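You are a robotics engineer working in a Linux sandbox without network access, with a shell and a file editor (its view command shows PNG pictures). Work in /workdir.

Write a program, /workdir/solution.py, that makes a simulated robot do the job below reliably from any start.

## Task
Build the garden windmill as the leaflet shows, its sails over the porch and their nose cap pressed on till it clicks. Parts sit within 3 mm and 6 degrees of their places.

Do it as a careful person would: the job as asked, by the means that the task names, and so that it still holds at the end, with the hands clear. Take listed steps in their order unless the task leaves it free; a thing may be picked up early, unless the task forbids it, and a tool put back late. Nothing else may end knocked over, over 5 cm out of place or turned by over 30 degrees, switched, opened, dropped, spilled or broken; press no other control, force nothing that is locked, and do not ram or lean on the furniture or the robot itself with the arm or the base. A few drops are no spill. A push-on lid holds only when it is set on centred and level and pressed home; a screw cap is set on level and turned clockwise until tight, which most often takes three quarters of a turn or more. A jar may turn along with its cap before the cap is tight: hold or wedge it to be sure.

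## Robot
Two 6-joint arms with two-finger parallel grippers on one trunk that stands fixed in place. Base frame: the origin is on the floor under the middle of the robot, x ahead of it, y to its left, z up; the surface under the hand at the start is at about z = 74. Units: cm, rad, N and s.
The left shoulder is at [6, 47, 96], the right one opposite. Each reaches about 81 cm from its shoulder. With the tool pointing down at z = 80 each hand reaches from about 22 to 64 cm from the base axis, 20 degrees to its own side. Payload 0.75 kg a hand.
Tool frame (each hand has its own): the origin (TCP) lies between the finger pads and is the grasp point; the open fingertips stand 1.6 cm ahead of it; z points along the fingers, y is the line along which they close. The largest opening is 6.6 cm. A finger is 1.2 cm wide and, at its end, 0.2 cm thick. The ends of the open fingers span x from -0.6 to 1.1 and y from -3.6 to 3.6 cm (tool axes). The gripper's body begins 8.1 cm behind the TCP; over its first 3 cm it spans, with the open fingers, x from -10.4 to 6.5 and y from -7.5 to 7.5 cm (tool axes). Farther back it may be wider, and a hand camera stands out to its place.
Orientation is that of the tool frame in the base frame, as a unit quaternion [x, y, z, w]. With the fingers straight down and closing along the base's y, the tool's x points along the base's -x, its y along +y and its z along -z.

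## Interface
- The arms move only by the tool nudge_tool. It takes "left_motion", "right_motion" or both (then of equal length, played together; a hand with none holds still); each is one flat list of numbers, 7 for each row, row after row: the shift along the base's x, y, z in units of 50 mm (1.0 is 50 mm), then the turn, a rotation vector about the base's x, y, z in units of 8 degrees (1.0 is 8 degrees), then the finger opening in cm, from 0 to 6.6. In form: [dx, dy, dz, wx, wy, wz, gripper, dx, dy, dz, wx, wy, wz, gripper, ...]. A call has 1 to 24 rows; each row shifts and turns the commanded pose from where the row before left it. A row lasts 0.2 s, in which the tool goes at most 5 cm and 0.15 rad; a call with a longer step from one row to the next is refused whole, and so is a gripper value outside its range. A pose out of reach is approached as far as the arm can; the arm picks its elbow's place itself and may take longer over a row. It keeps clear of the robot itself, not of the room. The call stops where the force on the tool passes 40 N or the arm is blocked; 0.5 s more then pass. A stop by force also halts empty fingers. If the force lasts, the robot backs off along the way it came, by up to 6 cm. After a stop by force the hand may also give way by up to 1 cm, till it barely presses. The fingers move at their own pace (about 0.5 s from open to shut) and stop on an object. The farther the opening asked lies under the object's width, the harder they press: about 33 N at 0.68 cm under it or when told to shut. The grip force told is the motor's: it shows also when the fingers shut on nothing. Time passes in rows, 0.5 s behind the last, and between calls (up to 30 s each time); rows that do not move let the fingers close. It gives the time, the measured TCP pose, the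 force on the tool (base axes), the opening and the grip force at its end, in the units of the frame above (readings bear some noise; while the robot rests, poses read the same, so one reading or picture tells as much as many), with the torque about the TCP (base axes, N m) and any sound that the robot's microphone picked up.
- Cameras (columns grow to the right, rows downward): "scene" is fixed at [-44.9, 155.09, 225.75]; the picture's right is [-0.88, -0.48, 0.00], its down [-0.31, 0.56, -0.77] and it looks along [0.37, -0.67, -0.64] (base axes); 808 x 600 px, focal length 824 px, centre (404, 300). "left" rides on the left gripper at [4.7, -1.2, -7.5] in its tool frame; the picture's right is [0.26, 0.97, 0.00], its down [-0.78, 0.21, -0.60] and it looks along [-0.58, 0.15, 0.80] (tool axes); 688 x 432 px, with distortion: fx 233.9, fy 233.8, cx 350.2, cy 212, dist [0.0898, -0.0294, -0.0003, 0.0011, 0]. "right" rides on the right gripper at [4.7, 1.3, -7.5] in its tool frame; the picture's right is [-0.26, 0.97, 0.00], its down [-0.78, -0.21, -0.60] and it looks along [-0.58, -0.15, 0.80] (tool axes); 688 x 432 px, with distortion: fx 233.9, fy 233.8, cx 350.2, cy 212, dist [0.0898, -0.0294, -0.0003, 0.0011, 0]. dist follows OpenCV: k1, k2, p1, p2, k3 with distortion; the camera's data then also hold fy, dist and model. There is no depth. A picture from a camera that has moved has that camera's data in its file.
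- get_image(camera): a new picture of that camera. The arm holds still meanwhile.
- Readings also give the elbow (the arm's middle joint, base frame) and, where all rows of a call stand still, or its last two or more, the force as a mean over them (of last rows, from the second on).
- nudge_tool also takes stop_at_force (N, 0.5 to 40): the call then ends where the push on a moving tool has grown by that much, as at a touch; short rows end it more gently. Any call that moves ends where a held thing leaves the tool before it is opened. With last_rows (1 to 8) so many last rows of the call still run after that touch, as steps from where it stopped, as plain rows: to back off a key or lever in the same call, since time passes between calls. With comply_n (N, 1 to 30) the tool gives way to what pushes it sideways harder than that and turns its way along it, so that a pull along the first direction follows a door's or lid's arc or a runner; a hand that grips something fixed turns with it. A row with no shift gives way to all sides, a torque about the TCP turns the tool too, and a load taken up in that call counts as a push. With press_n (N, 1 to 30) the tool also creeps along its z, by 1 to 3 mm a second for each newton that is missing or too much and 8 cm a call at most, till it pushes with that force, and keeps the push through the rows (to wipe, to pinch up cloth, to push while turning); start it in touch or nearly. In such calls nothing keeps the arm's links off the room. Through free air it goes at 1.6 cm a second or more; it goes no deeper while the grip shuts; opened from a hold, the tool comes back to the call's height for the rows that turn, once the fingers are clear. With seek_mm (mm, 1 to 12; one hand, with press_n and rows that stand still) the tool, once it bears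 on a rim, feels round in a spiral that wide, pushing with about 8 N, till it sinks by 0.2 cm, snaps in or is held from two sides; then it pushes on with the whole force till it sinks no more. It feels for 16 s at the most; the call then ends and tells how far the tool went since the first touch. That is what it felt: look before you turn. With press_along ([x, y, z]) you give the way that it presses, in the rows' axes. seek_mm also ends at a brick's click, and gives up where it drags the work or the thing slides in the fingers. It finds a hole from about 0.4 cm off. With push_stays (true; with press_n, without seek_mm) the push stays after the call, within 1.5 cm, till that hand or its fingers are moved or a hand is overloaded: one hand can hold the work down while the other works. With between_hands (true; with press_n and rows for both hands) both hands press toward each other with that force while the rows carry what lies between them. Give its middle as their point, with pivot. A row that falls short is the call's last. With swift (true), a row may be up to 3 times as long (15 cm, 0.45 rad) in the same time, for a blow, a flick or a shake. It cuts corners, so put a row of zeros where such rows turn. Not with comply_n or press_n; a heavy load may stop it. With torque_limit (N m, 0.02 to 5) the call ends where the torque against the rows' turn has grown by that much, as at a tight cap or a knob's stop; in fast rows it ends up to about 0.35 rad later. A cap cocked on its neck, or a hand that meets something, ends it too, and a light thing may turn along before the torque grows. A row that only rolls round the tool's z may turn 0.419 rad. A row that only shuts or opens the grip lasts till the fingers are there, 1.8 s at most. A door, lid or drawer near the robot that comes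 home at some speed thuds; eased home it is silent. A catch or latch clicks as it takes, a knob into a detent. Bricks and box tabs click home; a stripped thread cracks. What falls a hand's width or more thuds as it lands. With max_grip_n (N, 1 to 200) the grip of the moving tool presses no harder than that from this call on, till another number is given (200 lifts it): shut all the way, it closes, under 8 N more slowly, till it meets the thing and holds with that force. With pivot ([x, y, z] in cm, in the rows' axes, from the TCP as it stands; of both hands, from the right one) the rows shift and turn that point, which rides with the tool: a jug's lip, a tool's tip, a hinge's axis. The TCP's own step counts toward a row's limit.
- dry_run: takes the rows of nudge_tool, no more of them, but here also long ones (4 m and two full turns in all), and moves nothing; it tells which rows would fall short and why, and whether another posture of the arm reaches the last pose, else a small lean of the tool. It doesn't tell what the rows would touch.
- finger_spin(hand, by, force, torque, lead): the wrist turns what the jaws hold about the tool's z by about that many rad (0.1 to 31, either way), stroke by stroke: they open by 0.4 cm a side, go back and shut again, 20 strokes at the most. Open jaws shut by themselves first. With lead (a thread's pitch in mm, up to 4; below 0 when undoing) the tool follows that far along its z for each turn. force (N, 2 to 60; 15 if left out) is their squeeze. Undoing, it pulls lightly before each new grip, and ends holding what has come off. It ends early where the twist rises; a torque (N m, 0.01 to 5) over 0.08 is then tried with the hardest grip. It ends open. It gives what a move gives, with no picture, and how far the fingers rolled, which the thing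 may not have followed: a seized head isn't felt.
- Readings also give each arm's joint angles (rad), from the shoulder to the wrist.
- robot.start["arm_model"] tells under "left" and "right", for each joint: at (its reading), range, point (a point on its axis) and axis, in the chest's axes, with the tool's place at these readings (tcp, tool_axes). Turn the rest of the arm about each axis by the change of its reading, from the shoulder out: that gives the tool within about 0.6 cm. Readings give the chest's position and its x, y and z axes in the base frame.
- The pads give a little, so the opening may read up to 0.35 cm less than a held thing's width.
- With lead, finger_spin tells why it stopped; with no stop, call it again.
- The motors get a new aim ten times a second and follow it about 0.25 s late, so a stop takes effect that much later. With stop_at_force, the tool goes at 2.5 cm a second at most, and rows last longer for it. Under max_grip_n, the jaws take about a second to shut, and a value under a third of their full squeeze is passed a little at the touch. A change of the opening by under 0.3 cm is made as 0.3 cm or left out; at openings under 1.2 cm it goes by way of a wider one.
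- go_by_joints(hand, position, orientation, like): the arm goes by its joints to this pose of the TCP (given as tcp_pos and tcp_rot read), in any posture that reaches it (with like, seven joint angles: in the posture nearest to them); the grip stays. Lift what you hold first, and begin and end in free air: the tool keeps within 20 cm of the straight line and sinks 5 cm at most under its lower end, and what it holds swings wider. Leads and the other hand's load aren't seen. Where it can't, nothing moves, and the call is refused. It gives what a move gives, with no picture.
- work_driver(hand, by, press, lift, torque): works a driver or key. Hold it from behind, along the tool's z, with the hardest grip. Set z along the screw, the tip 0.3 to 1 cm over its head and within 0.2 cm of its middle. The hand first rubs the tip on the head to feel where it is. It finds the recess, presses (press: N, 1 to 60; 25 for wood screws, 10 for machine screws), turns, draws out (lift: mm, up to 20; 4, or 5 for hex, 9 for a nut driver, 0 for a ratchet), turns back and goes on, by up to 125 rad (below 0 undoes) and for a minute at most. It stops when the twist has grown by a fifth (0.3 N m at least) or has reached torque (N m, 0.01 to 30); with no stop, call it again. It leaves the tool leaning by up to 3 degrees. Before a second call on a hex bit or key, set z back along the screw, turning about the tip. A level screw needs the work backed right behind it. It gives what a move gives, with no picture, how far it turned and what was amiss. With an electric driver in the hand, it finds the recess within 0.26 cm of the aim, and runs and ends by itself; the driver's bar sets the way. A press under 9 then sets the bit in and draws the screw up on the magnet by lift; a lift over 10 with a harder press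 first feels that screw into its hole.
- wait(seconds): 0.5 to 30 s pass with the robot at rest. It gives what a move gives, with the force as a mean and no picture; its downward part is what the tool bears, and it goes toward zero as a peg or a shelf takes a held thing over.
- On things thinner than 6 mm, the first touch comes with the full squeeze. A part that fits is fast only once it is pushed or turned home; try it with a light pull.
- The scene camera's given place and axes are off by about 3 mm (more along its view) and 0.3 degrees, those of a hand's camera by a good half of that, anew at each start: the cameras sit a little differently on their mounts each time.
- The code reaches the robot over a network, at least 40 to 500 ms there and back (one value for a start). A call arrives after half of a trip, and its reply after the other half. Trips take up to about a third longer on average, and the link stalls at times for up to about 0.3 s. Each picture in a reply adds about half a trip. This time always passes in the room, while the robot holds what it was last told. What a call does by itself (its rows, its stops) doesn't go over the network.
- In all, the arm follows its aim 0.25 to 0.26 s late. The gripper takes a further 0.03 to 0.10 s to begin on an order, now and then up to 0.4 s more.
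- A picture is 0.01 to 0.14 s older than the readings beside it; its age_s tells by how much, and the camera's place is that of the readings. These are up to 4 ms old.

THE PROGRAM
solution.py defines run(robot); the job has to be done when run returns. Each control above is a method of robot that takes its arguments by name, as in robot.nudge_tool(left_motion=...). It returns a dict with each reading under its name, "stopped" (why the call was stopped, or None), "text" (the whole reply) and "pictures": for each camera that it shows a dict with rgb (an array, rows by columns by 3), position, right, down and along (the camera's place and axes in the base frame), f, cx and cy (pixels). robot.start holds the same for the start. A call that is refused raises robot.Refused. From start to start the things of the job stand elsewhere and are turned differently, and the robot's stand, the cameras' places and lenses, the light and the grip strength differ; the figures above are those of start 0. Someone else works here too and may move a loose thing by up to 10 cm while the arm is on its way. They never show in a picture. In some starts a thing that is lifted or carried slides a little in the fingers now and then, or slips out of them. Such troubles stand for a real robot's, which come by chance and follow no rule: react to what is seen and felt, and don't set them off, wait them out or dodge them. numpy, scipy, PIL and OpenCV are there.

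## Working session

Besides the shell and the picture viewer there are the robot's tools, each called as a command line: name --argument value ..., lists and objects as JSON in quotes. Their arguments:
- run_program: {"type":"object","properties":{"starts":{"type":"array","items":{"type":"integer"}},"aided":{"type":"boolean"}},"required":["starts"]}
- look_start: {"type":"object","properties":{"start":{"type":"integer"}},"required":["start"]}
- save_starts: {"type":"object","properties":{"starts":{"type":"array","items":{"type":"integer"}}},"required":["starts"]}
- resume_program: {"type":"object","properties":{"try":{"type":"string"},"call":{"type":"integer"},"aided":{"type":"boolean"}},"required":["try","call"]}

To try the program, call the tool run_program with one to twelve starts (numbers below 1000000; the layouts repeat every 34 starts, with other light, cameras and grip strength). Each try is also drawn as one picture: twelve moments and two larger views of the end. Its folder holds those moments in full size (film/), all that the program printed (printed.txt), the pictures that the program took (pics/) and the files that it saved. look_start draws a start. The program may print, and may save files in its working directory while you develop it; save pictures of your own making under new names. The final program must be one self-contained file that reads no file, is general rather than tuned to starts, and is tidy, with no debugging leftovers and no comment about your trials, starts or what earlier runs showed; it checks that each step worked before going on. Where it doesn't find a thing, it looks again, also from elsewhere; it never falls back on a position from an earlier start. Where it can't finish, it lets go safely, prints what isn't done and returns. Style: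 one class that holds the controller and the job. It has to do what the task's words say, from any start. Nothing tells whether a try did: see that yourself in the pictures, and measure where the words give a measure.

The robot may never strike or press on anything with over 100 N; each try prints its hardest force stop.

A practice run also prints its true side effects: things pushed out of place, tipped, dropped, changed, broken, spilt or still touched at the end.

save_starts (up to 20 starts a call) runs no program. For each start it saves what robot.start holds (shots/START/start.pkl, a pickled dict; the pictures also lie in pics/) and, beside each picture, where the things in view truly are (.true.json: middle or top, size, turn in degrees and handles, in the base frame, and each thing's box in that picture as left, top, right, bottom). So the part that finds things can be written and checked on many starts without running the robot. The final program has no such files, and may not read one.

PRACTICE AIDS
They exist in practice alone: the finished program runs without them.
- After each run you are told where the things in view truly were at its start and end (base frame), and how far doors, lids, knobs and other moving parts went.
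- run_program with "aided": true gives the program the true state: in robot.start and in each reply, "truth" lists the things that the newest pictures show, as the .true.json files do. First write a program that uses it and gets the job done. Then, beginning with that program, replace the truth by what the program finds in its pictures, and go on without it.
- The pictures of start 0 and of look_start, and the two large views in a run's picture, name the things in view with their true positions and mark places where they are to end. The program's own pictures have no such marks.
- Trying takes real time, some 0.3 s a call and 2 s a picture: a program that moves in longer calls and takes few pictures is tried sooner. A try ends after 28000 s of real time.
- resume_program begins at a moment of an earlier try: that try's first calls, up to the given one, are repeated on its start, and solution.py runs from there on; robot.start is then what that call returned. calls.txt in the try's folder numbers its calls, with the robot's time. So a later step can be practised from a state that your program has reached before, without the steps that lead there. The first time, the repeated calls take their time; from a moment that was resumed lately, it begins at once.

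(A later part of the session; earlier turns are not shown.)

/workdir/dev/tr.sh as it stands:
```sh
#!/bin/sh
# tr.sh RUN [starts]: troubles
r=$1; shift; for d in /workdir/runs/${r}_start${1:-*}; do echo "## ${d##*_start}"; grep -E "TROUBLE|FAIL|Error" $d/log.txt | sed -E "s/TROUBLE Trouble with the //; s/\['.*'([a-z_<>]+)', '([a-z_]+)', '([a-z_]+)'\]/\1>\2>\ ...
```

run_program --starts '[229,230,231,232,233,234,235,236,237,238,239,240]'

```text
start 229: the program ran to its end; ended at 1695 s after 1086 calls; force stops 0; side effects: none; picture: runs/058_start229/film.png
truly, at the start (base frame, cm): windmill foot middle [43.3, -5.7, 77.6], turned -90.0 degrees; porch middle [60.4, -5.6, 75.9], turned 91.0 degrees; stage deck middle [53.7, 22.4, 75.6], turned -72.0 degrees; white railing middle [29.9, 16.4, 76.6], turned -87.0 degrees; white railing middle [30.2, 9.4, 76.6], turned -87.0 degrees; white railing middle [33.3, 16.6, 76.6], turned -87.0 degrees; white railing middle [33.6, 9.6, 76.6], turned -87.0 degrees; white railing middle [36.7, 16.7, 76.6], turned -87.0 degrees; white railing middle [37.0, 9.7, 76.6], turned -87.0 degrees; white railing middle [40.1, 16.9, 76.6], turned -87.0 degrees; white railing middle [40.4, 9.9, 76.6], turned -87.0 degrees; large thatched storey middle [56.6, 42.6, 76.9], turned 102.0 degrees; medium thatched storey middle [44.6, 40.5, 76.8], turned 3.0 degrees; small thatched storey middle [30.1, 28.9, 76.7], turned -141.0 degrees; green cap floor middle [59.6, -44.2, 75.3], turned 22.0 degrees; windshaft middle [50.3, -42.8, 80.0], turned -80.0 degrees
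truly, at the end (base frame, cm): windmill foot middle [39.2, -9.0, 77.6], turned -101.0 degrees; porch middle [33.6, -8.0, 77.3], turned -101.0 degrees; stage deck middle [39.2, -9.0, 81.4], turned 170.0 degrees; white railing middle [34.8, -2.7, 82.2], turned 35.0 degrees; white railing middle [40.4, -1.5, 82.2], turned 170.0 degrees; white railing middle [45.5, -4.6, 82.2], turned 126.0 degrees; white railing middle [37.9, -16.6, 82.2], turned 171.0 degrees; white railing middle [33.0, -13.5, 82.2], turned -55.0 degrees; white railing middle [31.6, -7.8, 82.2], turned -100.0 degrees; large thatched storey middle [39.2, -9.0, 84.5], turned 81.0 degrees; medium thatched storey middle [39.2, -9.0, 88.8], turned -9.0 degrees; small thatched storey middle [39.2, -9.0, 92.9], turned 81.0 degrees; green cap floor middle [39.3, -9.0, 95.5], turned -100.0 degrees; windshaft middle [36.8, -8.6, 96.8], turned -100.0 degrees; cap roof middle [39.3, -9.0, 98.0], turned -101.0 degrees; cream sail pair middle [34.1, -8.1, 96.8], turned 80.0 degrees
The windmill is built and its nose cap has clicked.

start 230: the program ran to its end; ended at 1477 s after 1159 calls; force stops 0; side effects: none; picture: runs/058_start230/film.png
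truly, at the start (base frame, cm): windmill foot middle [55.1, 1.9, 77.6], turned -81.0 degrees; porch middle [38.5, -1.2, 75.9], turned -132.0 degrees; stage deck middle [57.5, 24.0, 75.6], turned 8.0 degrees; white railing middle [29.5, 17.9, 76.6], turned -65.0 degrees; white railing middle [32.4, 11.5, 76.6], turned -65.0 degrees; white railing middle [32.6, 19.3, 76.6], turned -65.0 degrees; white railing middle [35.5, 13.0, 76.6], turned -65.0 degrees; white railing middle [35.7, 20.7, 76.6], turned -65.0 degrees; white railing middle [38.6, 14.4, 76.6], turned -65.0 degrees; white railing middle [38.7, 22.1, 76.6], turned -65.0 degrees; white railing middle [41.7, 15.8, 76.6], turned -65.0 degrees; large thatched storey middle [55.8, 50.4, 76.9], turned -42.0 degrees; medium thatched storey middle [39.8, 35.7, 76.8], turned -71.0 degrees; small thatched storey middle [35.4, 51.0, 76.7], turned -146.0 degrees; green cap floor middle [40.1, -17.8, 75.3], turned 92.0 degrees; windshaft middle [42.5, -29.2, 80.0], turned -63.0 degrees
truly, at the end (base frame, cm): windmill foot middle [39.6, -0.7, 77.6], turned 21.0 degrees; stage deck middle [39.6, -0.7, 81.4], turned -68.0 degrees; white railing middle [36.6, -7.8, 82.2], turned 157.0 degrees; white railing middle [32.5, -3.6, 82.2], turned -68.0 degrees; white railing middle [32.5, 2.3, 82.2], turned 67.0 degrees; white railing middle [36.6, 6.4, 82.2], turned -158.0 degrees; white railing middle [42.5, 6.4, 82.2], turned -23.0 degrees; white railing middle [46.7, 2.2, 82.2], turned 113.0 degrees; white railing middle [46.7, -3.6, 82.2], turned -113.0 degrees; large thatched storey middle [39.6, -0.7, 84.5], turned -68.0 degrees; medium thatched storey middle [39.6, -0.7, 88.8], turned 112.0 degrees; small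 thatched storey middle [39.6, -0.7, 92.9], turned 22.0 degrees; green cap floor middle [39.6, -0.6, 95.5], turned 21.0 degrees; cap roof middle [39.6, -0.7, 98.0], turned 21.0 degrees; cream sail pair middle [41.5, -5.5, 96.8], turned -160.0 degrees; red sail pair middle [41.9, -6.7, 96.8], turned -74.0 degrees
The windmill is built and its nose cap has clicked.

start 231: the program ran to its end; ended at 895 s after 524 calls; force stops 0; side effects: none; picture: runs/058_start231/film.png
truly, at the start (base frame, cm): windmill foot middle [55.1, -3.9, 77.6], turned 118.0 degrees; porch middle [41.7, -5.3, 75.9], turned 34.0 degrees; stage deck middle [57.3, 19.8, 75.6], turned -93.0 degrees; white railing middle [29.4, 19.0, 76.6], turned -77.0 degrees; white railing middle [31.0, 12.2, 76.6], turned -77.0 degrees; white railing middle [32.7, 19.8, 76.6], turned -77.0 degrees; white railing middle [34.3, 13.0, 76.6], turned -77.0 degrees; white railing middle [36.0, 20.6, 76.6], turned -77.0 degrees; white railing middle [37.6, 13.8, 76.6], turned -77.0 degrees; white railing middle [39.3, 21.4, 76.6], turned -77.0 degrees; white railing middle [40.9, 14.6, 76.6], turned -77.0 degrees; large thatched storey middle [68.5, 38.6, 76.9], turned 133.0 degrees; medium thatched storey middle [49.9, 41.9, 76.8], turned -29.0 degrees; small thatched storey middle [33.0, 34.6, 76.7], turned 26.0 degrees; green cap floor middle [35.5, -19.5, 75.3], turned -24.0 degrees; windshaft middle [40.7, -42.5, 80.0], turned -88.0 degrees
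truly, at the end (base frame, cm): windmill foot middle [36.6, -1.1, 77.6], turned 2.0 degrees; stage deck middle [36.6, -1.1, 81.4], turned -88.0 degrees; white railing middle [29.4, 19.0, 76.6], turned -77.0 degrees; white railing middle [31.0, 12.2, 76.6], turned -77.0 degrees; white railing middle [32.7, 19.8, 76.6], turned -77.0 degrees; white railing middle [34.3, 13.0, 76.6], turned -77.0 degrees; white railing middle [36.0, 20.6, 76.6], turned -77.0 degrees; white railing middle [37.6, 13.8, 76.6], turned -77.0 degrees; white railing middle [39.3, 21.4, 76.6], turned -77.0 degrees; white railing middle [37.5, -11.4, 74.2], turned 95.0 degrees; large thatched storey middle [68.5, 38.6, 76.9], turned 133.0 degrees; medium thatched storey middle [49.9, 41.9, 76.8], turned -29.0 degrees; small thatched storey middle [33.0, 34.6, 76.7], turned 26.0 degrees; green cap floor middle [35.5, -19.5, 75.3], turned -24.0 degrees; windshaft middle [40.7, -42.5, 80.0], turned -88.0 degrees; cap roof middle [55.4, -51.9, 76.0], turned -121.0 degrees
Not done, or not seen in place: railing 1, railing 2, railing 3, railing 4, railing 5, railing 6, railing 7, railing 8, large, medium, small, floor, shaft, roof, cream, red, nose, finial.

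start 232: the program ran to its end; ended at 1572 s after 1125 calls; force stops 0; side effects: none; picture: runs/058_start232/film.png
truly, at the start (base frame, cm): windmill foot middle [36.1, -10.9, 77.6], turned 1.0 degrees; porch middle [41.2, 0.7, 75.9], turned -57.0 degrees; stage deck middle [52.7, 9.7, 75.6], turned -88.0 degrees; white railing middle [26.5, 17.4, 76.6], turned -88.0 degrees; white railing middle [26.7, 10.4, 76.6], turned -88.0 degrees; white railing middle [29.9, 17.5, 76.6], turned -88.0 degrees; white railing middle [30.1, 10.5, 76.6], turned -88.0 degrees; white railing middle [33.3, 17.6, 76.6], turned -88.0 degrees; white railing middle [33.5, 10.6, 76.6], turned -88.0 degrees; white railing middle [36.7, 17.7, 76.6], turned -88.0 degrees; white railing middle [36.9, 10.7, 76.6], turned -88.0 degrees; large thatched storey middle [58.7, 26.8, 76.9], turned -157.0 degrees; medium thatched storey middle [42.6, 31.0, 76.8], turned -57.0 degrees; small thatched storey middle [29.7, 28.4, 76.7], turned -113.0 degrees; green cap floor middle [33.5, -24.2, 75.3], turned -88.0 degrees; windshaft middle [34.6, -45.7, 80.0], turned -107.0 degrees
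truly, at the end (base frame, cm): windmill foot middle [33.4, -7.2, 77.6], turned 36.0 degrees; stage deck middle [33.4, -7.2, 81.4], turned -143.0 degrees; white railing middle [32.3, -14.8, 82.2], turned 172.0 degrees; white railing middle [27.3, -11.8, 82.2], turned 127.0 degrees; white railing middle [25.8, -6.1, 82.2], turned 82.0 degrees; white railing middle [28.7, -1.0, 82.2], turned 37.0 degrees; white railing middle [34.4, 0.5, 82.2], turned 172.0 degrees; white railing middle [39.5, -2.5, 82.2], turned -53.0 degrees; white railing middle [41.2, -8.3, 82.2], turned 82.0 degrees; white railing middle [38.0, -13.3, 82.2], turned 37.0 degrees; large thatched storey middle [33.3, -7.1, 84.5], turned 127.0 degrees; medium thatched storey middle [33.3, -7.1, 88.8], turned 37.0 degrees; small thatched storey middle [33.4, -7.1, 92.9], turned 126.0 degrees; green cap floor middle [33.3, -7.1, 95.5], turned 36.0 degrees; cap roof middle [33.4, -7.1, 98.0], turned 36.0 degrees; cream sail pair middle [36.5, -11.3, 96.8], turned 36.0 degrees
Not done, or not seen in place: deck, railing 2.

start 233: the program ran to its end; ended at 1596 s after 1081 calls; force stops 0; side effects: none; picture: runs/058_start233/film.png
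truly, at the start (base frame, cm): windmill foot middle [54.4, -13.9, 77.6], turned -162.0 degrees; porch middle [31.1, -9.4, 75.9], turned 159.0 degrees; stage deck middle [60.1, 8.2, 75.6], turned -166.0 degrees; white railing middle [36.6, 11.6, 76.6], turned -101.0 degrees; white railing middle [35.2, 4.8, 76.6], turned -101.0 degrees; white railing middle [39.9, 11.0, 76.6], turned -101.0 degrees; white railing middle [38.6, 4.1, 76.6], turned -101.0 degrees; white railing middle [43.3, 10.3, 76.6], turned -101.0 degrees; white railing middle [41.9, 3.5, 76.6], turned -101.0 degrees; white railing middle [46.6, 9.7, 76.6], turned -101.0 degrees; white railing middle [45.2, 2.8, 76.6], turned -101.0 degrees; large thatched storey middle [68.3, 26.8, 76.9], turned 78.0 degrees; medium thatched storey middle [55.8, 25.7, 76.8], turned -158.0 degrees; small thatched storey middle [33.4, 25.7, 76.7], turned -104.0 degrees; green cap floor middle [38.2, -18.0, 75.3], turned -86.0 degrees; windshaft middle [37.9, -55.6, 80.0], turned -121.0 degrees
truly, at the end (base frame, cm): windmill foot middle [36.3, -15.9, 77.6], turned -140.0 degrees; porch middle [32.7, -11.5, 77.3], turned -140.0 degrees; stage deck middle [36.3, -15.9, 81.4], turned -141.0 degrees; white railing middle [37.2, -8.2, 82.2], turned 174.0 degrees; white railing middle [42.3, -11.0, 82.2], turned -51.0 degrees; white railing middle [44.0, -16.6, 82.2], turned -96.0 degrees; white railing middle [41.3, -21.8, 82.2], turned 39.0 degrees; white railing middle [35.6, -23.5, 82.2], turned 174.0 degrees; white railing middle [30.4, -20.8, 82.2], turned 129.0 degrees; white railing middle [28.7, -15.0, 82.2], turned -96.0 degrees; white railing middle [31.5, -9.9, 82.2], turned 39.0 degrees; large thatched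 storey middle [36.4, -15.9, 84.5], turned 39.0 degrees; medium thatched storey middle [36.4, -15.9, 88.8], turned -141.0 degrees; small thatched storey middle [36.4, -15.8, 92.9], turned 129.0 degrees; green cap floor middle [36.4, -15.9, 95.5], turned -141.0 degrees; cap roof middle [36.4, -15.9, 98.0], turned -141.0 degrees
The windmill is built and its nose cap has clicked.

start 234: the program ran to its end; ended at 1332 s after 1183 calls; force stops 0; side effects: none; picture: runs/058_start234/film.png
truly, at the start (base frame, cm): windmill foot middle [46.6, -9.2, 77.6], turned -103.0 degrees; porch middle [47.7, -24.6, 75.9], turned -41.0 degrees; stage deck middle [58.7, 11.6, 75.6], turned -109.0 degrees; white railing middle [35.0, 16.5, 76.6], turned -100.0 degrees; white railing middle [33.8, 9.6, 76.6], turned -100.0 degrees; white railing middle [38.4, 15.9, 76.6], turned -100.0 degrees; white railing middle [37.1, 9.0, 76.6], turned -100.0 degrees; white railing middle [41.7, 15.3, 76.6], turned -100.0 degrees; white railing middle [40.5, 8.4, 76.6], turned -100.0 degrees; white railing middle [45.1, 14.7, 76.6], turned -100.0 degrees; white railing middle [43.8, 7.8, 76.6], turned -100.0 degrees; large thatched storey middle [71.5, 31.3, 76.9], turned 83.0 degrees; medium thatched storey middle [45.8, 35.2, 76.8], turned 75.0 degrees; small thatched storey middle [39.3, 26.0, 76.7], turned -87.0 degrees; green cap floor middle [26.0, -12.4, 75.3], turned -102.0 degrees; windshaft middle [38.9, -55.4, 80.0], turned -105.0 degrees
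truly, at the end (base frame, cm): windmill foot middle [33.8, -7.3, 77.6], turned -4.0 degrees; stage deck middle [33.8, -7.3, 81.4], turned 175.0 degrees; white railing middle [27.9, -12.2, 82.2], turned 130.0 degrees; white railing middle [26.2, -6.6, 82.2], turned 86.0 degrees; white railing middle [28.9, -1.3, 82.2], turned 40.0 degrees; white railing middle [34.5, 0.4, 82.2], turned -5.0 degrees; white railing middle [39.7, -2.2, 82.2], turned -49.0 degrees; white railing middle [41.5, -7.9, 82.2], turned -95.0 degrees; white railing middle [38.8, -13.2, 82.2], turned -140.0 degrees; large thatched storey middle [33.9, -7.2, 84.5], turned -5.0 degrees; medium thatched storey middle [33.9, -7.2, 88.8], turned -95.0 degrees; small thatched storey middle [33.9, -7.2, 92.9], turned 85.0 degrees; green cap floor middle [33.8, -7.2, 95.5], turned -5.0 degrees; cap roof middle [33.8, -7.2, 98.0], turned -5.0 degrees; cream sail pair middle [33.4, -12.4, 96.8], turned 176.0 degrees; red sail pair middle [33.4, -13.6, 96.8], turned -83.0 degrees
The windmill is built and its nose cap has clicked.

start 235: the program ran to its end; ended at 1596 s after 1301 calls; force stops 0; side effects: none; picture: runs/058_start235/film.png
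truly, at the start (base frame, cm): windmill foot middle [52.1, -9.1, 77.6], turned -179.0 degrees; porch middle [38.9, -1.3, 75.9], turned -177.0 degrees; stage deck middle [58.2, 16.0, 75.6], turned 109.0 degrees; white railing middle [32.3, 20.0, 76.6], turned -80.0 degrees; white railing middle [33.6, 13.1, 76.6], turned -80.0 degrees; white railing middle [35.7, 20.6, 76.6], turned -80.0 degrees; white railing middle [36.9, 13.7, 76.6], turned -80.0 degrees; white railing middle [39.0, 21.2, 76.6], turned -80.0 degrees; white railing middle [40.2, 14.4, 76.6], turned -80.0 degrees; white railing middle [42.3, 21.8, 76.6], turned -80.0 degrees; white railing middle [43.6, 15.0, 76.6], turned -80.0 degrees; large thatched storey middle [61.3, 36.6, 76.9], turned -25.0 degrees; medium thatched storey middle [44.6, 39.9, 76.8], turned -39.0 degrees; small thatched storey middle [31.7, 36.6, 76.7], turned 41.0 degrees; green cap floor middle [31.0, -20.3, 75.3], turned -111.0 degrees; windshaft middle [34.3, -40.9, 80.0], turned -74.0 degrees
truly, at the end (base frame, cm): windmill foot middle [36.5, -1.2, 77.6], turned -1.0 degrees; stage deck middle [36.5, -1.2, 81.4], turned 91.0 degrees; white railing middle [31.1, -6.7, 82.2], turned 136.0 degrees; white railing middle [28.8, -1.3, 82.2], turned -89.0 degrees; white railing middle [31.0, 4.2, 82.2], turned 46.0 degrees; white railing middle [36.4, 6.6, 82.2], turned -179.0 degrees; white railing middle [41.9, 4.3, 82.2], turned 136.0 degrees; white railing middle [44.2, -1.1, 82.2], turned 91.0 degrees; white railing middle [42.0, -6.5, 82.2], turned -134.0 degrees; white railing middle [36.6, -8.9, 82.2], turned 1.0 degrees; large thatched storey middle [36.5, -1.1, 84.5], turned -90.0 degrees; medium thatched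 storey middle [36.5, -1.2, 88.8], turned 90.0 degrees; small thatched storey middle [36.6, -1.2, 92.9], turned 180.0 degrees; green cap floor middle [36.6, -1.1, 95.5], turned -1.0 degrees; cap roof middle [36.6, -1.2, 98.0], turned -2.0 degrees; cream sail pair middle [36.5, -6.4, 96.8], turned 180.0 degrees
The windmill is built and its nose cap has clicked.

start 236: the program ran to its end; ended at 1310 s after 1115 calls; force stops 0; side effects: none; picture: runs/058_start236/film.png
truly, at the start (base frame, cm): windmill foot middle [50.9, 4.9, 77.6], turned 106.0 degrees; porch middle [36.0, -1.6, 75.9], turned -109.0 degrees; stage deck middle [50.1, 23.4, 75.6], turned -82.0 degrees; white railing middle [23.8, 24.8, 76.6], turned -82.0 degrees; white railing middle [24.8, 17.8, 76.6], turned -82.0 degrees; white railing middle [27.2, 25.2, 76.6], turned -82.0 degrees; white railing middle [28.2, 18.3, 76.6], turned -82.0 degrees; white railing middle [30.5, 25.7, 76.6], turned -82.0 degrees; white railing middle [31.5, 18.8, 76.6], turned -82.0 degrees; white railing middle [33.9, 26.2, 76.6], turned -82.0 degrees; white railing middle [34.9, 19.3, 76.6], turned -82.0 degrees; large thatched storey middle [48.4, 44.7, 76.9], turned 17.0 degrees; medium thatched storey middle [32.1, 49.2, 76.8], turned 2.0 degrees; small thatched storey middle [27.8, 34.3, 76.7], turned -90.0 degrees; green cap floor middle [35.7, -11.4, 75.3], turned -164.0 degrees; windshaft middle [43.2, -41.1, 80.0], turned -106.0 degrees
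truly, at the end (base frame, cm): windmill foot middle [33.1, 2.0, 77.6], turned 24.0 degrees; stage deck middle [33.1, 2.0, 81.4], turned -66.0 degrees; white railing middle [30.3, -5.2, 82.2], turned 159.0 degrees; white railing middle [26.1, -1.0, 82.2], turned -66.0 degrees; white railing middle [25.9, 4.9, 82.2], turned -111.0 degrees; white railing middle [30.0, 9.1, 82.2], turned 24.0 degrees; white railing middle [40.1, 5.1, 82.2], turned -66.0 degrees; white railing middle [40.3, -0.8, 82.2], turned 69.0 degrees; white railing middle [36.2, -5.0, 82.2], turned 24.0 degrees; large thatched storey middle [33.1, 2.0, 84.5], turned -156.0 degrees; medium thatched storey middle [33.2, 2.0, 88.8], turned -156.0 degrees; small thatched storey middle [33.2, 2.0, 92.9], turned 114.0 degrees; green cap floor middle [33.2, 2.1, 95.5], turned 24.0 degrees; cap roof middle [33.2, 2.1, 98.0], turned 25.0 degrees; cream sail pair middle [35.4, -2.7, 96.8], turned -155.0 degrees; red sail pair middle [35.9, -3.8, 96.8], turned 117.0 degrees
The windmill is built and its nose cap has clicked.

start 237: the program ran to its end; ended at 1318 s after 1085 calls; force stops 0; side effects: none; picture: runs/058_start237/film.png
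truly, at the start (base frame, cm): windmill foot middle [48.9, -1.4, 77.6], turned -71.0 degrees; porch middle [31.1, -1.9, 75.9], turned 40.0 degrees; stage deck middle [55.5, 20.1, 75.6], turned -171.0 degrees; white railing middle [23.5, 19.0, 76.6], turned -89.0 degrees; white railing middle [23.7, 12.0, 76.6], turned -89.0 degrees; white railing middle [26.9, 19.0, 76.6], turned -89.0 degrees; white railing middle [27.1, 12.0, 76.6], turned -89.0 degrees; white railing middle [30.3, 19.1, 76.6], turned -89.0 degrees; white railing middle [30.5, 12.1, 76.6], turned -89.0 degrees; white railing middle [33.7, 19.2, 76.6], turned -89.0 degrees; white railing middle [33.9, 12.2, 76.6], turned -89.0 degrees; large thatched storey middle [48.4, 40.4, 76.9], turned 39.0 degrees; medium thatched storey middle [36.2, 35.9, 76.8], turned -71.0 degrees; small thatched storey middle [25.0, 38.8, 76.7], turned 95.0 degrees; green cap floor middle [34.9, -20.0, 75.3], turned -169.0 degrees; windshaft middle [42.6, -43.7, 80.0], turned -48.0 degrees
truly, at the end (base frame, cm): windmill foot middle [41.4, -0.1, 77.6], turned -20.0 degrees; porch middle [39.5, -5.5, 77.3], turned -20.0 degrees; stage deck middle [41.4, -0.1, 81.4], turned 161.0 degrees; white railing middle [34.4, -3.4, 82.2], turned -64.0 degrees; white railing middle [34.1, 2.4, 82.2], turned 71.0 degrees; white railing middle [38.1, 6.8, 82.2], turned -154.0 degrees; white railing middle [43.9, 7.2, 82.2], turned 161.0 degrees; white railing middle [48.4, 3.3, 82.2], turned 116.0 degrees; white railing middle [48.7, -2.7, 82.2], turned -109.0 degrees; white railing middle [44.8, -7.0, 82.2], turned -154.0 degrees; white railing middle [38.9, -7.4, 82.2], turned -19.0 degrees; large thatched storey middle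 [41.5, -0.1, 84.5], turned 161.0 degrees; medium thatched storey middle [41.5, -0.1, 88.8], turned 161.0 degrees; small thatched storey middle [41.5, -0.1, 92.9], turned -110.0 degrees; green cap floor middle [41.5, 0.0, 95.5], turned -21.0 degrees; cap roof middle [41.4, 0.0, 98.0], turned -21.0 degrees
The windmill is built and its nose cap has clicked.

start 238: the program ran to its end; ended at 1437 s after 1187 calls; force stops 0; side effects: none; picture: runs/058_start238/film.png
truly, at the start (base frame, cm): windmill foot middle [47.8, -4.8, 77.6], turned -94.0 degrees; porch middle [58.6, 7.4, 75.9], turned -173.0 degrees; stage deck middle [51.1, 18.5, 75.6], turned -86.0 degrees; white railing middle [28.9, 18.7, 76.6], turned -89.0 degrees; white railing middle [29.1, 11.7, 76.6], turned -89.0 degrees; white railing middle [32.3, 18.8, 76.6], turned -89.0 degrees; white railing middle [32.5, 11.8, 76.6], turned -89.0 degrees; white railing middle [35.7, 18.9, 76.6], turned -89.0 degrees; white railing middle [35.9, 11.9, 76.6], turned -89.0 degrees; white railing middle [39.1, 19.0, 76.6], turned -89.0 degrees; white railing middle [39.3, 12.0, 76.6], turned -89.0 degrees; large thatched storey middle [59.3, 39.0, 76.9], turned -27.0 degrees; medium thatched storey middle [46.0, 34.9, 76.8], turned 79.0 degrees; small thatched storey middle [30.8, 38.8, 76.7], turned -144.0 degrees; green cap floor middle [30.9, -6.6, 75.3], turned 108.0 degrees; windshaft middle [37.3, -43.5, 80.0], turned -79.0 degrees
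truly, at the end (base frame, cm): windmill foot middle [33.1, -4.2, 77.6], turned -1.0 degrees; stage deck middle [33.1, -4.2, 81.4], turned 178.0 degrees; white railing middle [27.5, -9.4, 82.2], turned 133.0 degrees; white railing middle [25.4, -3.9, 82.2], turned -92.0 degrees; white railing middle [27.9, 1.5, 82.2], turned 43.0 degrees; white railing middle [33.4, 3.6, 82.2], turned 178.0 degrees; white railing middle [38.8, 1.1, 82.2], turned 133.0 degrees; white railing middle [40.8, -4.4, 82.2], turned 88.0 degrees; white railing middle [38.3, -9.8, 82.2], turned 43.0 degrees; white railing middle [32.8, -11.8, 82.2], turned 178.0 degrees; large thatched storey middle [33.1, -4.1, 84.5], turned -92.0 degrees; medium thatched storey middle [33.2, -4.1, 88.8], turned -92.0 degrees; small thatched storey middle [33.2, -4.1, 92.9], turned -1.0 degrees; green cap floor middle [33.2, -4.1, 95.5], turned -1.0 degrees; cap roof middle [33.1, -4.1, 98.0], turned -1.0 degrees; cream sail pair middle [33.1, -9.3, 96.8], turned 178.0 degrees
The windmill is built and its nose cap has clicked.

start 239: the program ran to its end; ended at 1770 s after 1159 calls; force stops 0; side effects: none; picture: runs/058_start239/film.png
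truly, at the start (base frame, cm): windmill foot middle [55.8, 0.1, 77.6], turned 19.0 degrees; porch middle [30.0, 15.6, 75.9], turned -60.0 degrees; stage deck middle [51.9, 18.2, 75.6], turned -78.0 degrees; white railing middle [27.3, 7.6, 76.6], turned -74.0 degrees; white railing middle [29.2, 0.9, 76.6], turned -74.0 degrees; white railing middle [30.5, 8.5, 76.6], turned -74.0 degrees; white railing middle [32.5, 1.8, 76.6], turned -74.0 degrees; white railing middle [33.8, 9.5, 76.6], turned -74.0 degrees; white railing middle [35.7, 2.8, 76.6], turned -74.0 degrees; white railing middle [37.1, 10.4, 76.6], turned -74.0 degrees; white railing middle [39.0, 3.7, 76.6], turned -74.0 degrees; large thatched storey middle [65.1, 34.3, 76.9], turned -14.0 degrees; medium thatched storey middle [36.1, 39.5, 76.8], turned -1.0 degrees; small thatched storey middle [24.9, 34.8, 76.7], turned 41.0 degrees; green cap floor middle [37.3, -17.3, 75.3], turned 94.0 degrees; windshaft middle [46.5, -43.3, 80.0], turned -86.0 degrees
truly, at the end (base frame, cm): windmill foot middle [42.5, -13.3, 77.6], turned -120.0 degrees; porch middle [37.6, -10.5, 77.3], turned -120.0 degrees; stage deck middle [42.5, -13.3, 81.4], turned -30.0 degrees; white railing middle [40.5, -5.8, 82.2], turned -165.0 degrees; white railing middle [46.3, -6.6, 82.2], turned 150.0 degrees; white railing middle [49.9, -11.2, 82.2], turned -75.0 degrees; white railing middle [49.2, -17.1, 82.2], turned -119.0 degrees; white railing middle [44.6, -20.7, 82.2], turned 15.0 degrees; white railing middle [38.6, -20.0, 82.2], turned -30.0 degrees; white railing middle [35.1, -15.3, 82.2], turned -75.0 degrees; white railing middle [35.8, -9.5, 82.2], turned -120.0 degrees; large thatched storey middle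 [42.6, -13.3, 84.5], turned -30.0 degrees; medium thatched storey middle [42.6, -13.3, 88.8], turned -120.0 degrees; small thatched storey middle [42.6, -13.3, 92.9], turned 150.0 degrees; green cap floor middle [42.6, -13.3, 95.5], turned -120.0 degrees; cap roof middle [42.6, -13.3, 98.0], turned -120.0 degrees
The windmill is built and its nose cap has clicked.

start 240: the program ran to its end; ended at 1475 s after 1123 calls; force stops 0; side effects: none; picture: runs/058_start240/film.png
truly, at the start (base frame, cm): windmill foot middle [53.0, 3.9, 77.6], turned -81.0 degrees; porch middle [40.9, -3.8, 75.9], turned 76.0 degrees; stage deck middle [51.9, 24.1, 75.6], turned -89.0 degrees; white railing middle [24.6, 16.9, 76.6], turned -66.0 degrees; white railing middle [27.4, 10.5, 76.6], turned -66.0 degrees; white railing middle [27.7, 18.3, 76.6], turned -66.0 degrees; white railing middle [30.5, 11.9, 76.6], turned -66.0 degrees; white railing middle [30.8, 19.7, 76.6], turned -66.0 degrees; white railing middle [33.6, 13.3, 76.6], turned -66.0 degrees; white railing middle [33.9, 21.0, 76.6], turned -66.0 degrees; white railing middle [36.7, 14.6, 76.6], turned -66.0 degrees; large thatched storey middle [55.6, 42.6, 76.9], turned 83.0 degrees; medium thatched storey middle [35.0, 46.6, 76.8], turned 22.0 degrees; small thatched storey middle [24.9, 40.5, 76.7], turned 53.0 degrees; green cap floor middle [33.1, -6.9, 75.3], turned -77.0 degrees; windshaft middle [48.6, -36.8, 80.0], turned -74.0 degrees
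truly, at the end (base frame, cm): windmill foot middle [42.0, -1.3, 77.6], turned -21.0 degrees; stage deck middle [42.0, -1.3, 81.4], turned -21.0 degrees; white railing middle [39.3, -8.6, 82.2], turned 159.0 degrees; white railing middle [45.2, -8.3, 82.2], turned -156.0 degrees; white railing middle [49.2, -4.1, 82.2], turned 69.0 degrees; white railing middle [49.0, 1.8, 82.2], turned 114.0 degrees; white railing middle [44.8, 5.9, 82.2], turned 159.0 degrees; white railing middle [38.9, 5.7, 82.2], turned -156.0 degrees; white railing middle [34.8, 1.4, 82.2], turned 69.0 degrees; white railing middle [35.0, -4.5, 82.2], turned -66.0 degrees; large thatched storey middle [42.0, -1.4, 84.5], turned -21.0 degrees; medium thatched storey middle [42.0, -1.4, 88.8], turned 159.0 degrees; small thatched storey middle [42.0, -1.4, 92.9], turned -111.0 degrees; green cap floor middle [42.1, -1.3, 95.5], turned -21.0 degrees; cap roof middle [42.0, -1.3, 98.0], turned -21.0 degrees; cream sail pair middle [40.1, -6.2, 96.8], turned -21.0 degrees
The windmill is built and its nose cap has clicked.
```

```bash
cd /workdir && wc -l src/*.py && dev/tr.sh 058 2>&1 | cut -c1-200 | head -120
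```

```text
   116 src/a_geom.py
   241 src/b_models.py
   160 src/c_arm.py
   451 src/d_vision.py
   529 src/e_belief.py
   117 src/f_motion.py
   299 src/g_plan.py
   607 src/h_job.py
  2520 total
## 229
584 small: the small is not where it was. carry>take>reach_for
585 small: the left hand has met something. drive>drive>check_move
607 small: the move was cut short (stopped in row 7 (left hand): the held thing left the tool; the commanded pose is now the measured one). drive>drive>check_move
890 nose: no hand can take the nose to its place. ['advance'] 900 908 916 924
## 230
## 231
195 deck: the move was cut short (stopped in row 6 (left hand): the held thing left the tool; the commanded pose is now the measured one). drive>drive>check_move
266 railing 1: the move was cut short (stopped in row 6 (left hand): the held thing left the tool; the commanded pose is now the measured one). drive>drive>check_move
288 railing 1: the railing 1 is not where it was. carry>take>reach_for
310 railing 1: the jaws missed the railing 1. carry>take>shut 335
354 railing 1: the railing 1 is not where it was. carry>take>reach_for
372 railing 1: the jaws missed the railing 1. carry>take>shut 397 420 446 472 497 519
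## 232
1002 railing 2: no hand can take the railing 2 to its place. ['advance'] 1012 1023 1035 1046 1057 1069 1079 1090 1101 1113 1123
## 233
## 234
## 235
328 deck: the deck is not where it was. carry>take>reach_for
## 236
## 237
684 floor: the floor is not where it was. carry>take>reach_for
## 238
## 239
1022 nose: the nose is not where it was. carry>take>reach_for
## 240
834 roof: the move was cut short (stopped in row 7 (right hand): the held thing left the tool; the commanded pose is now the measured one). drive>drive>check_move
```

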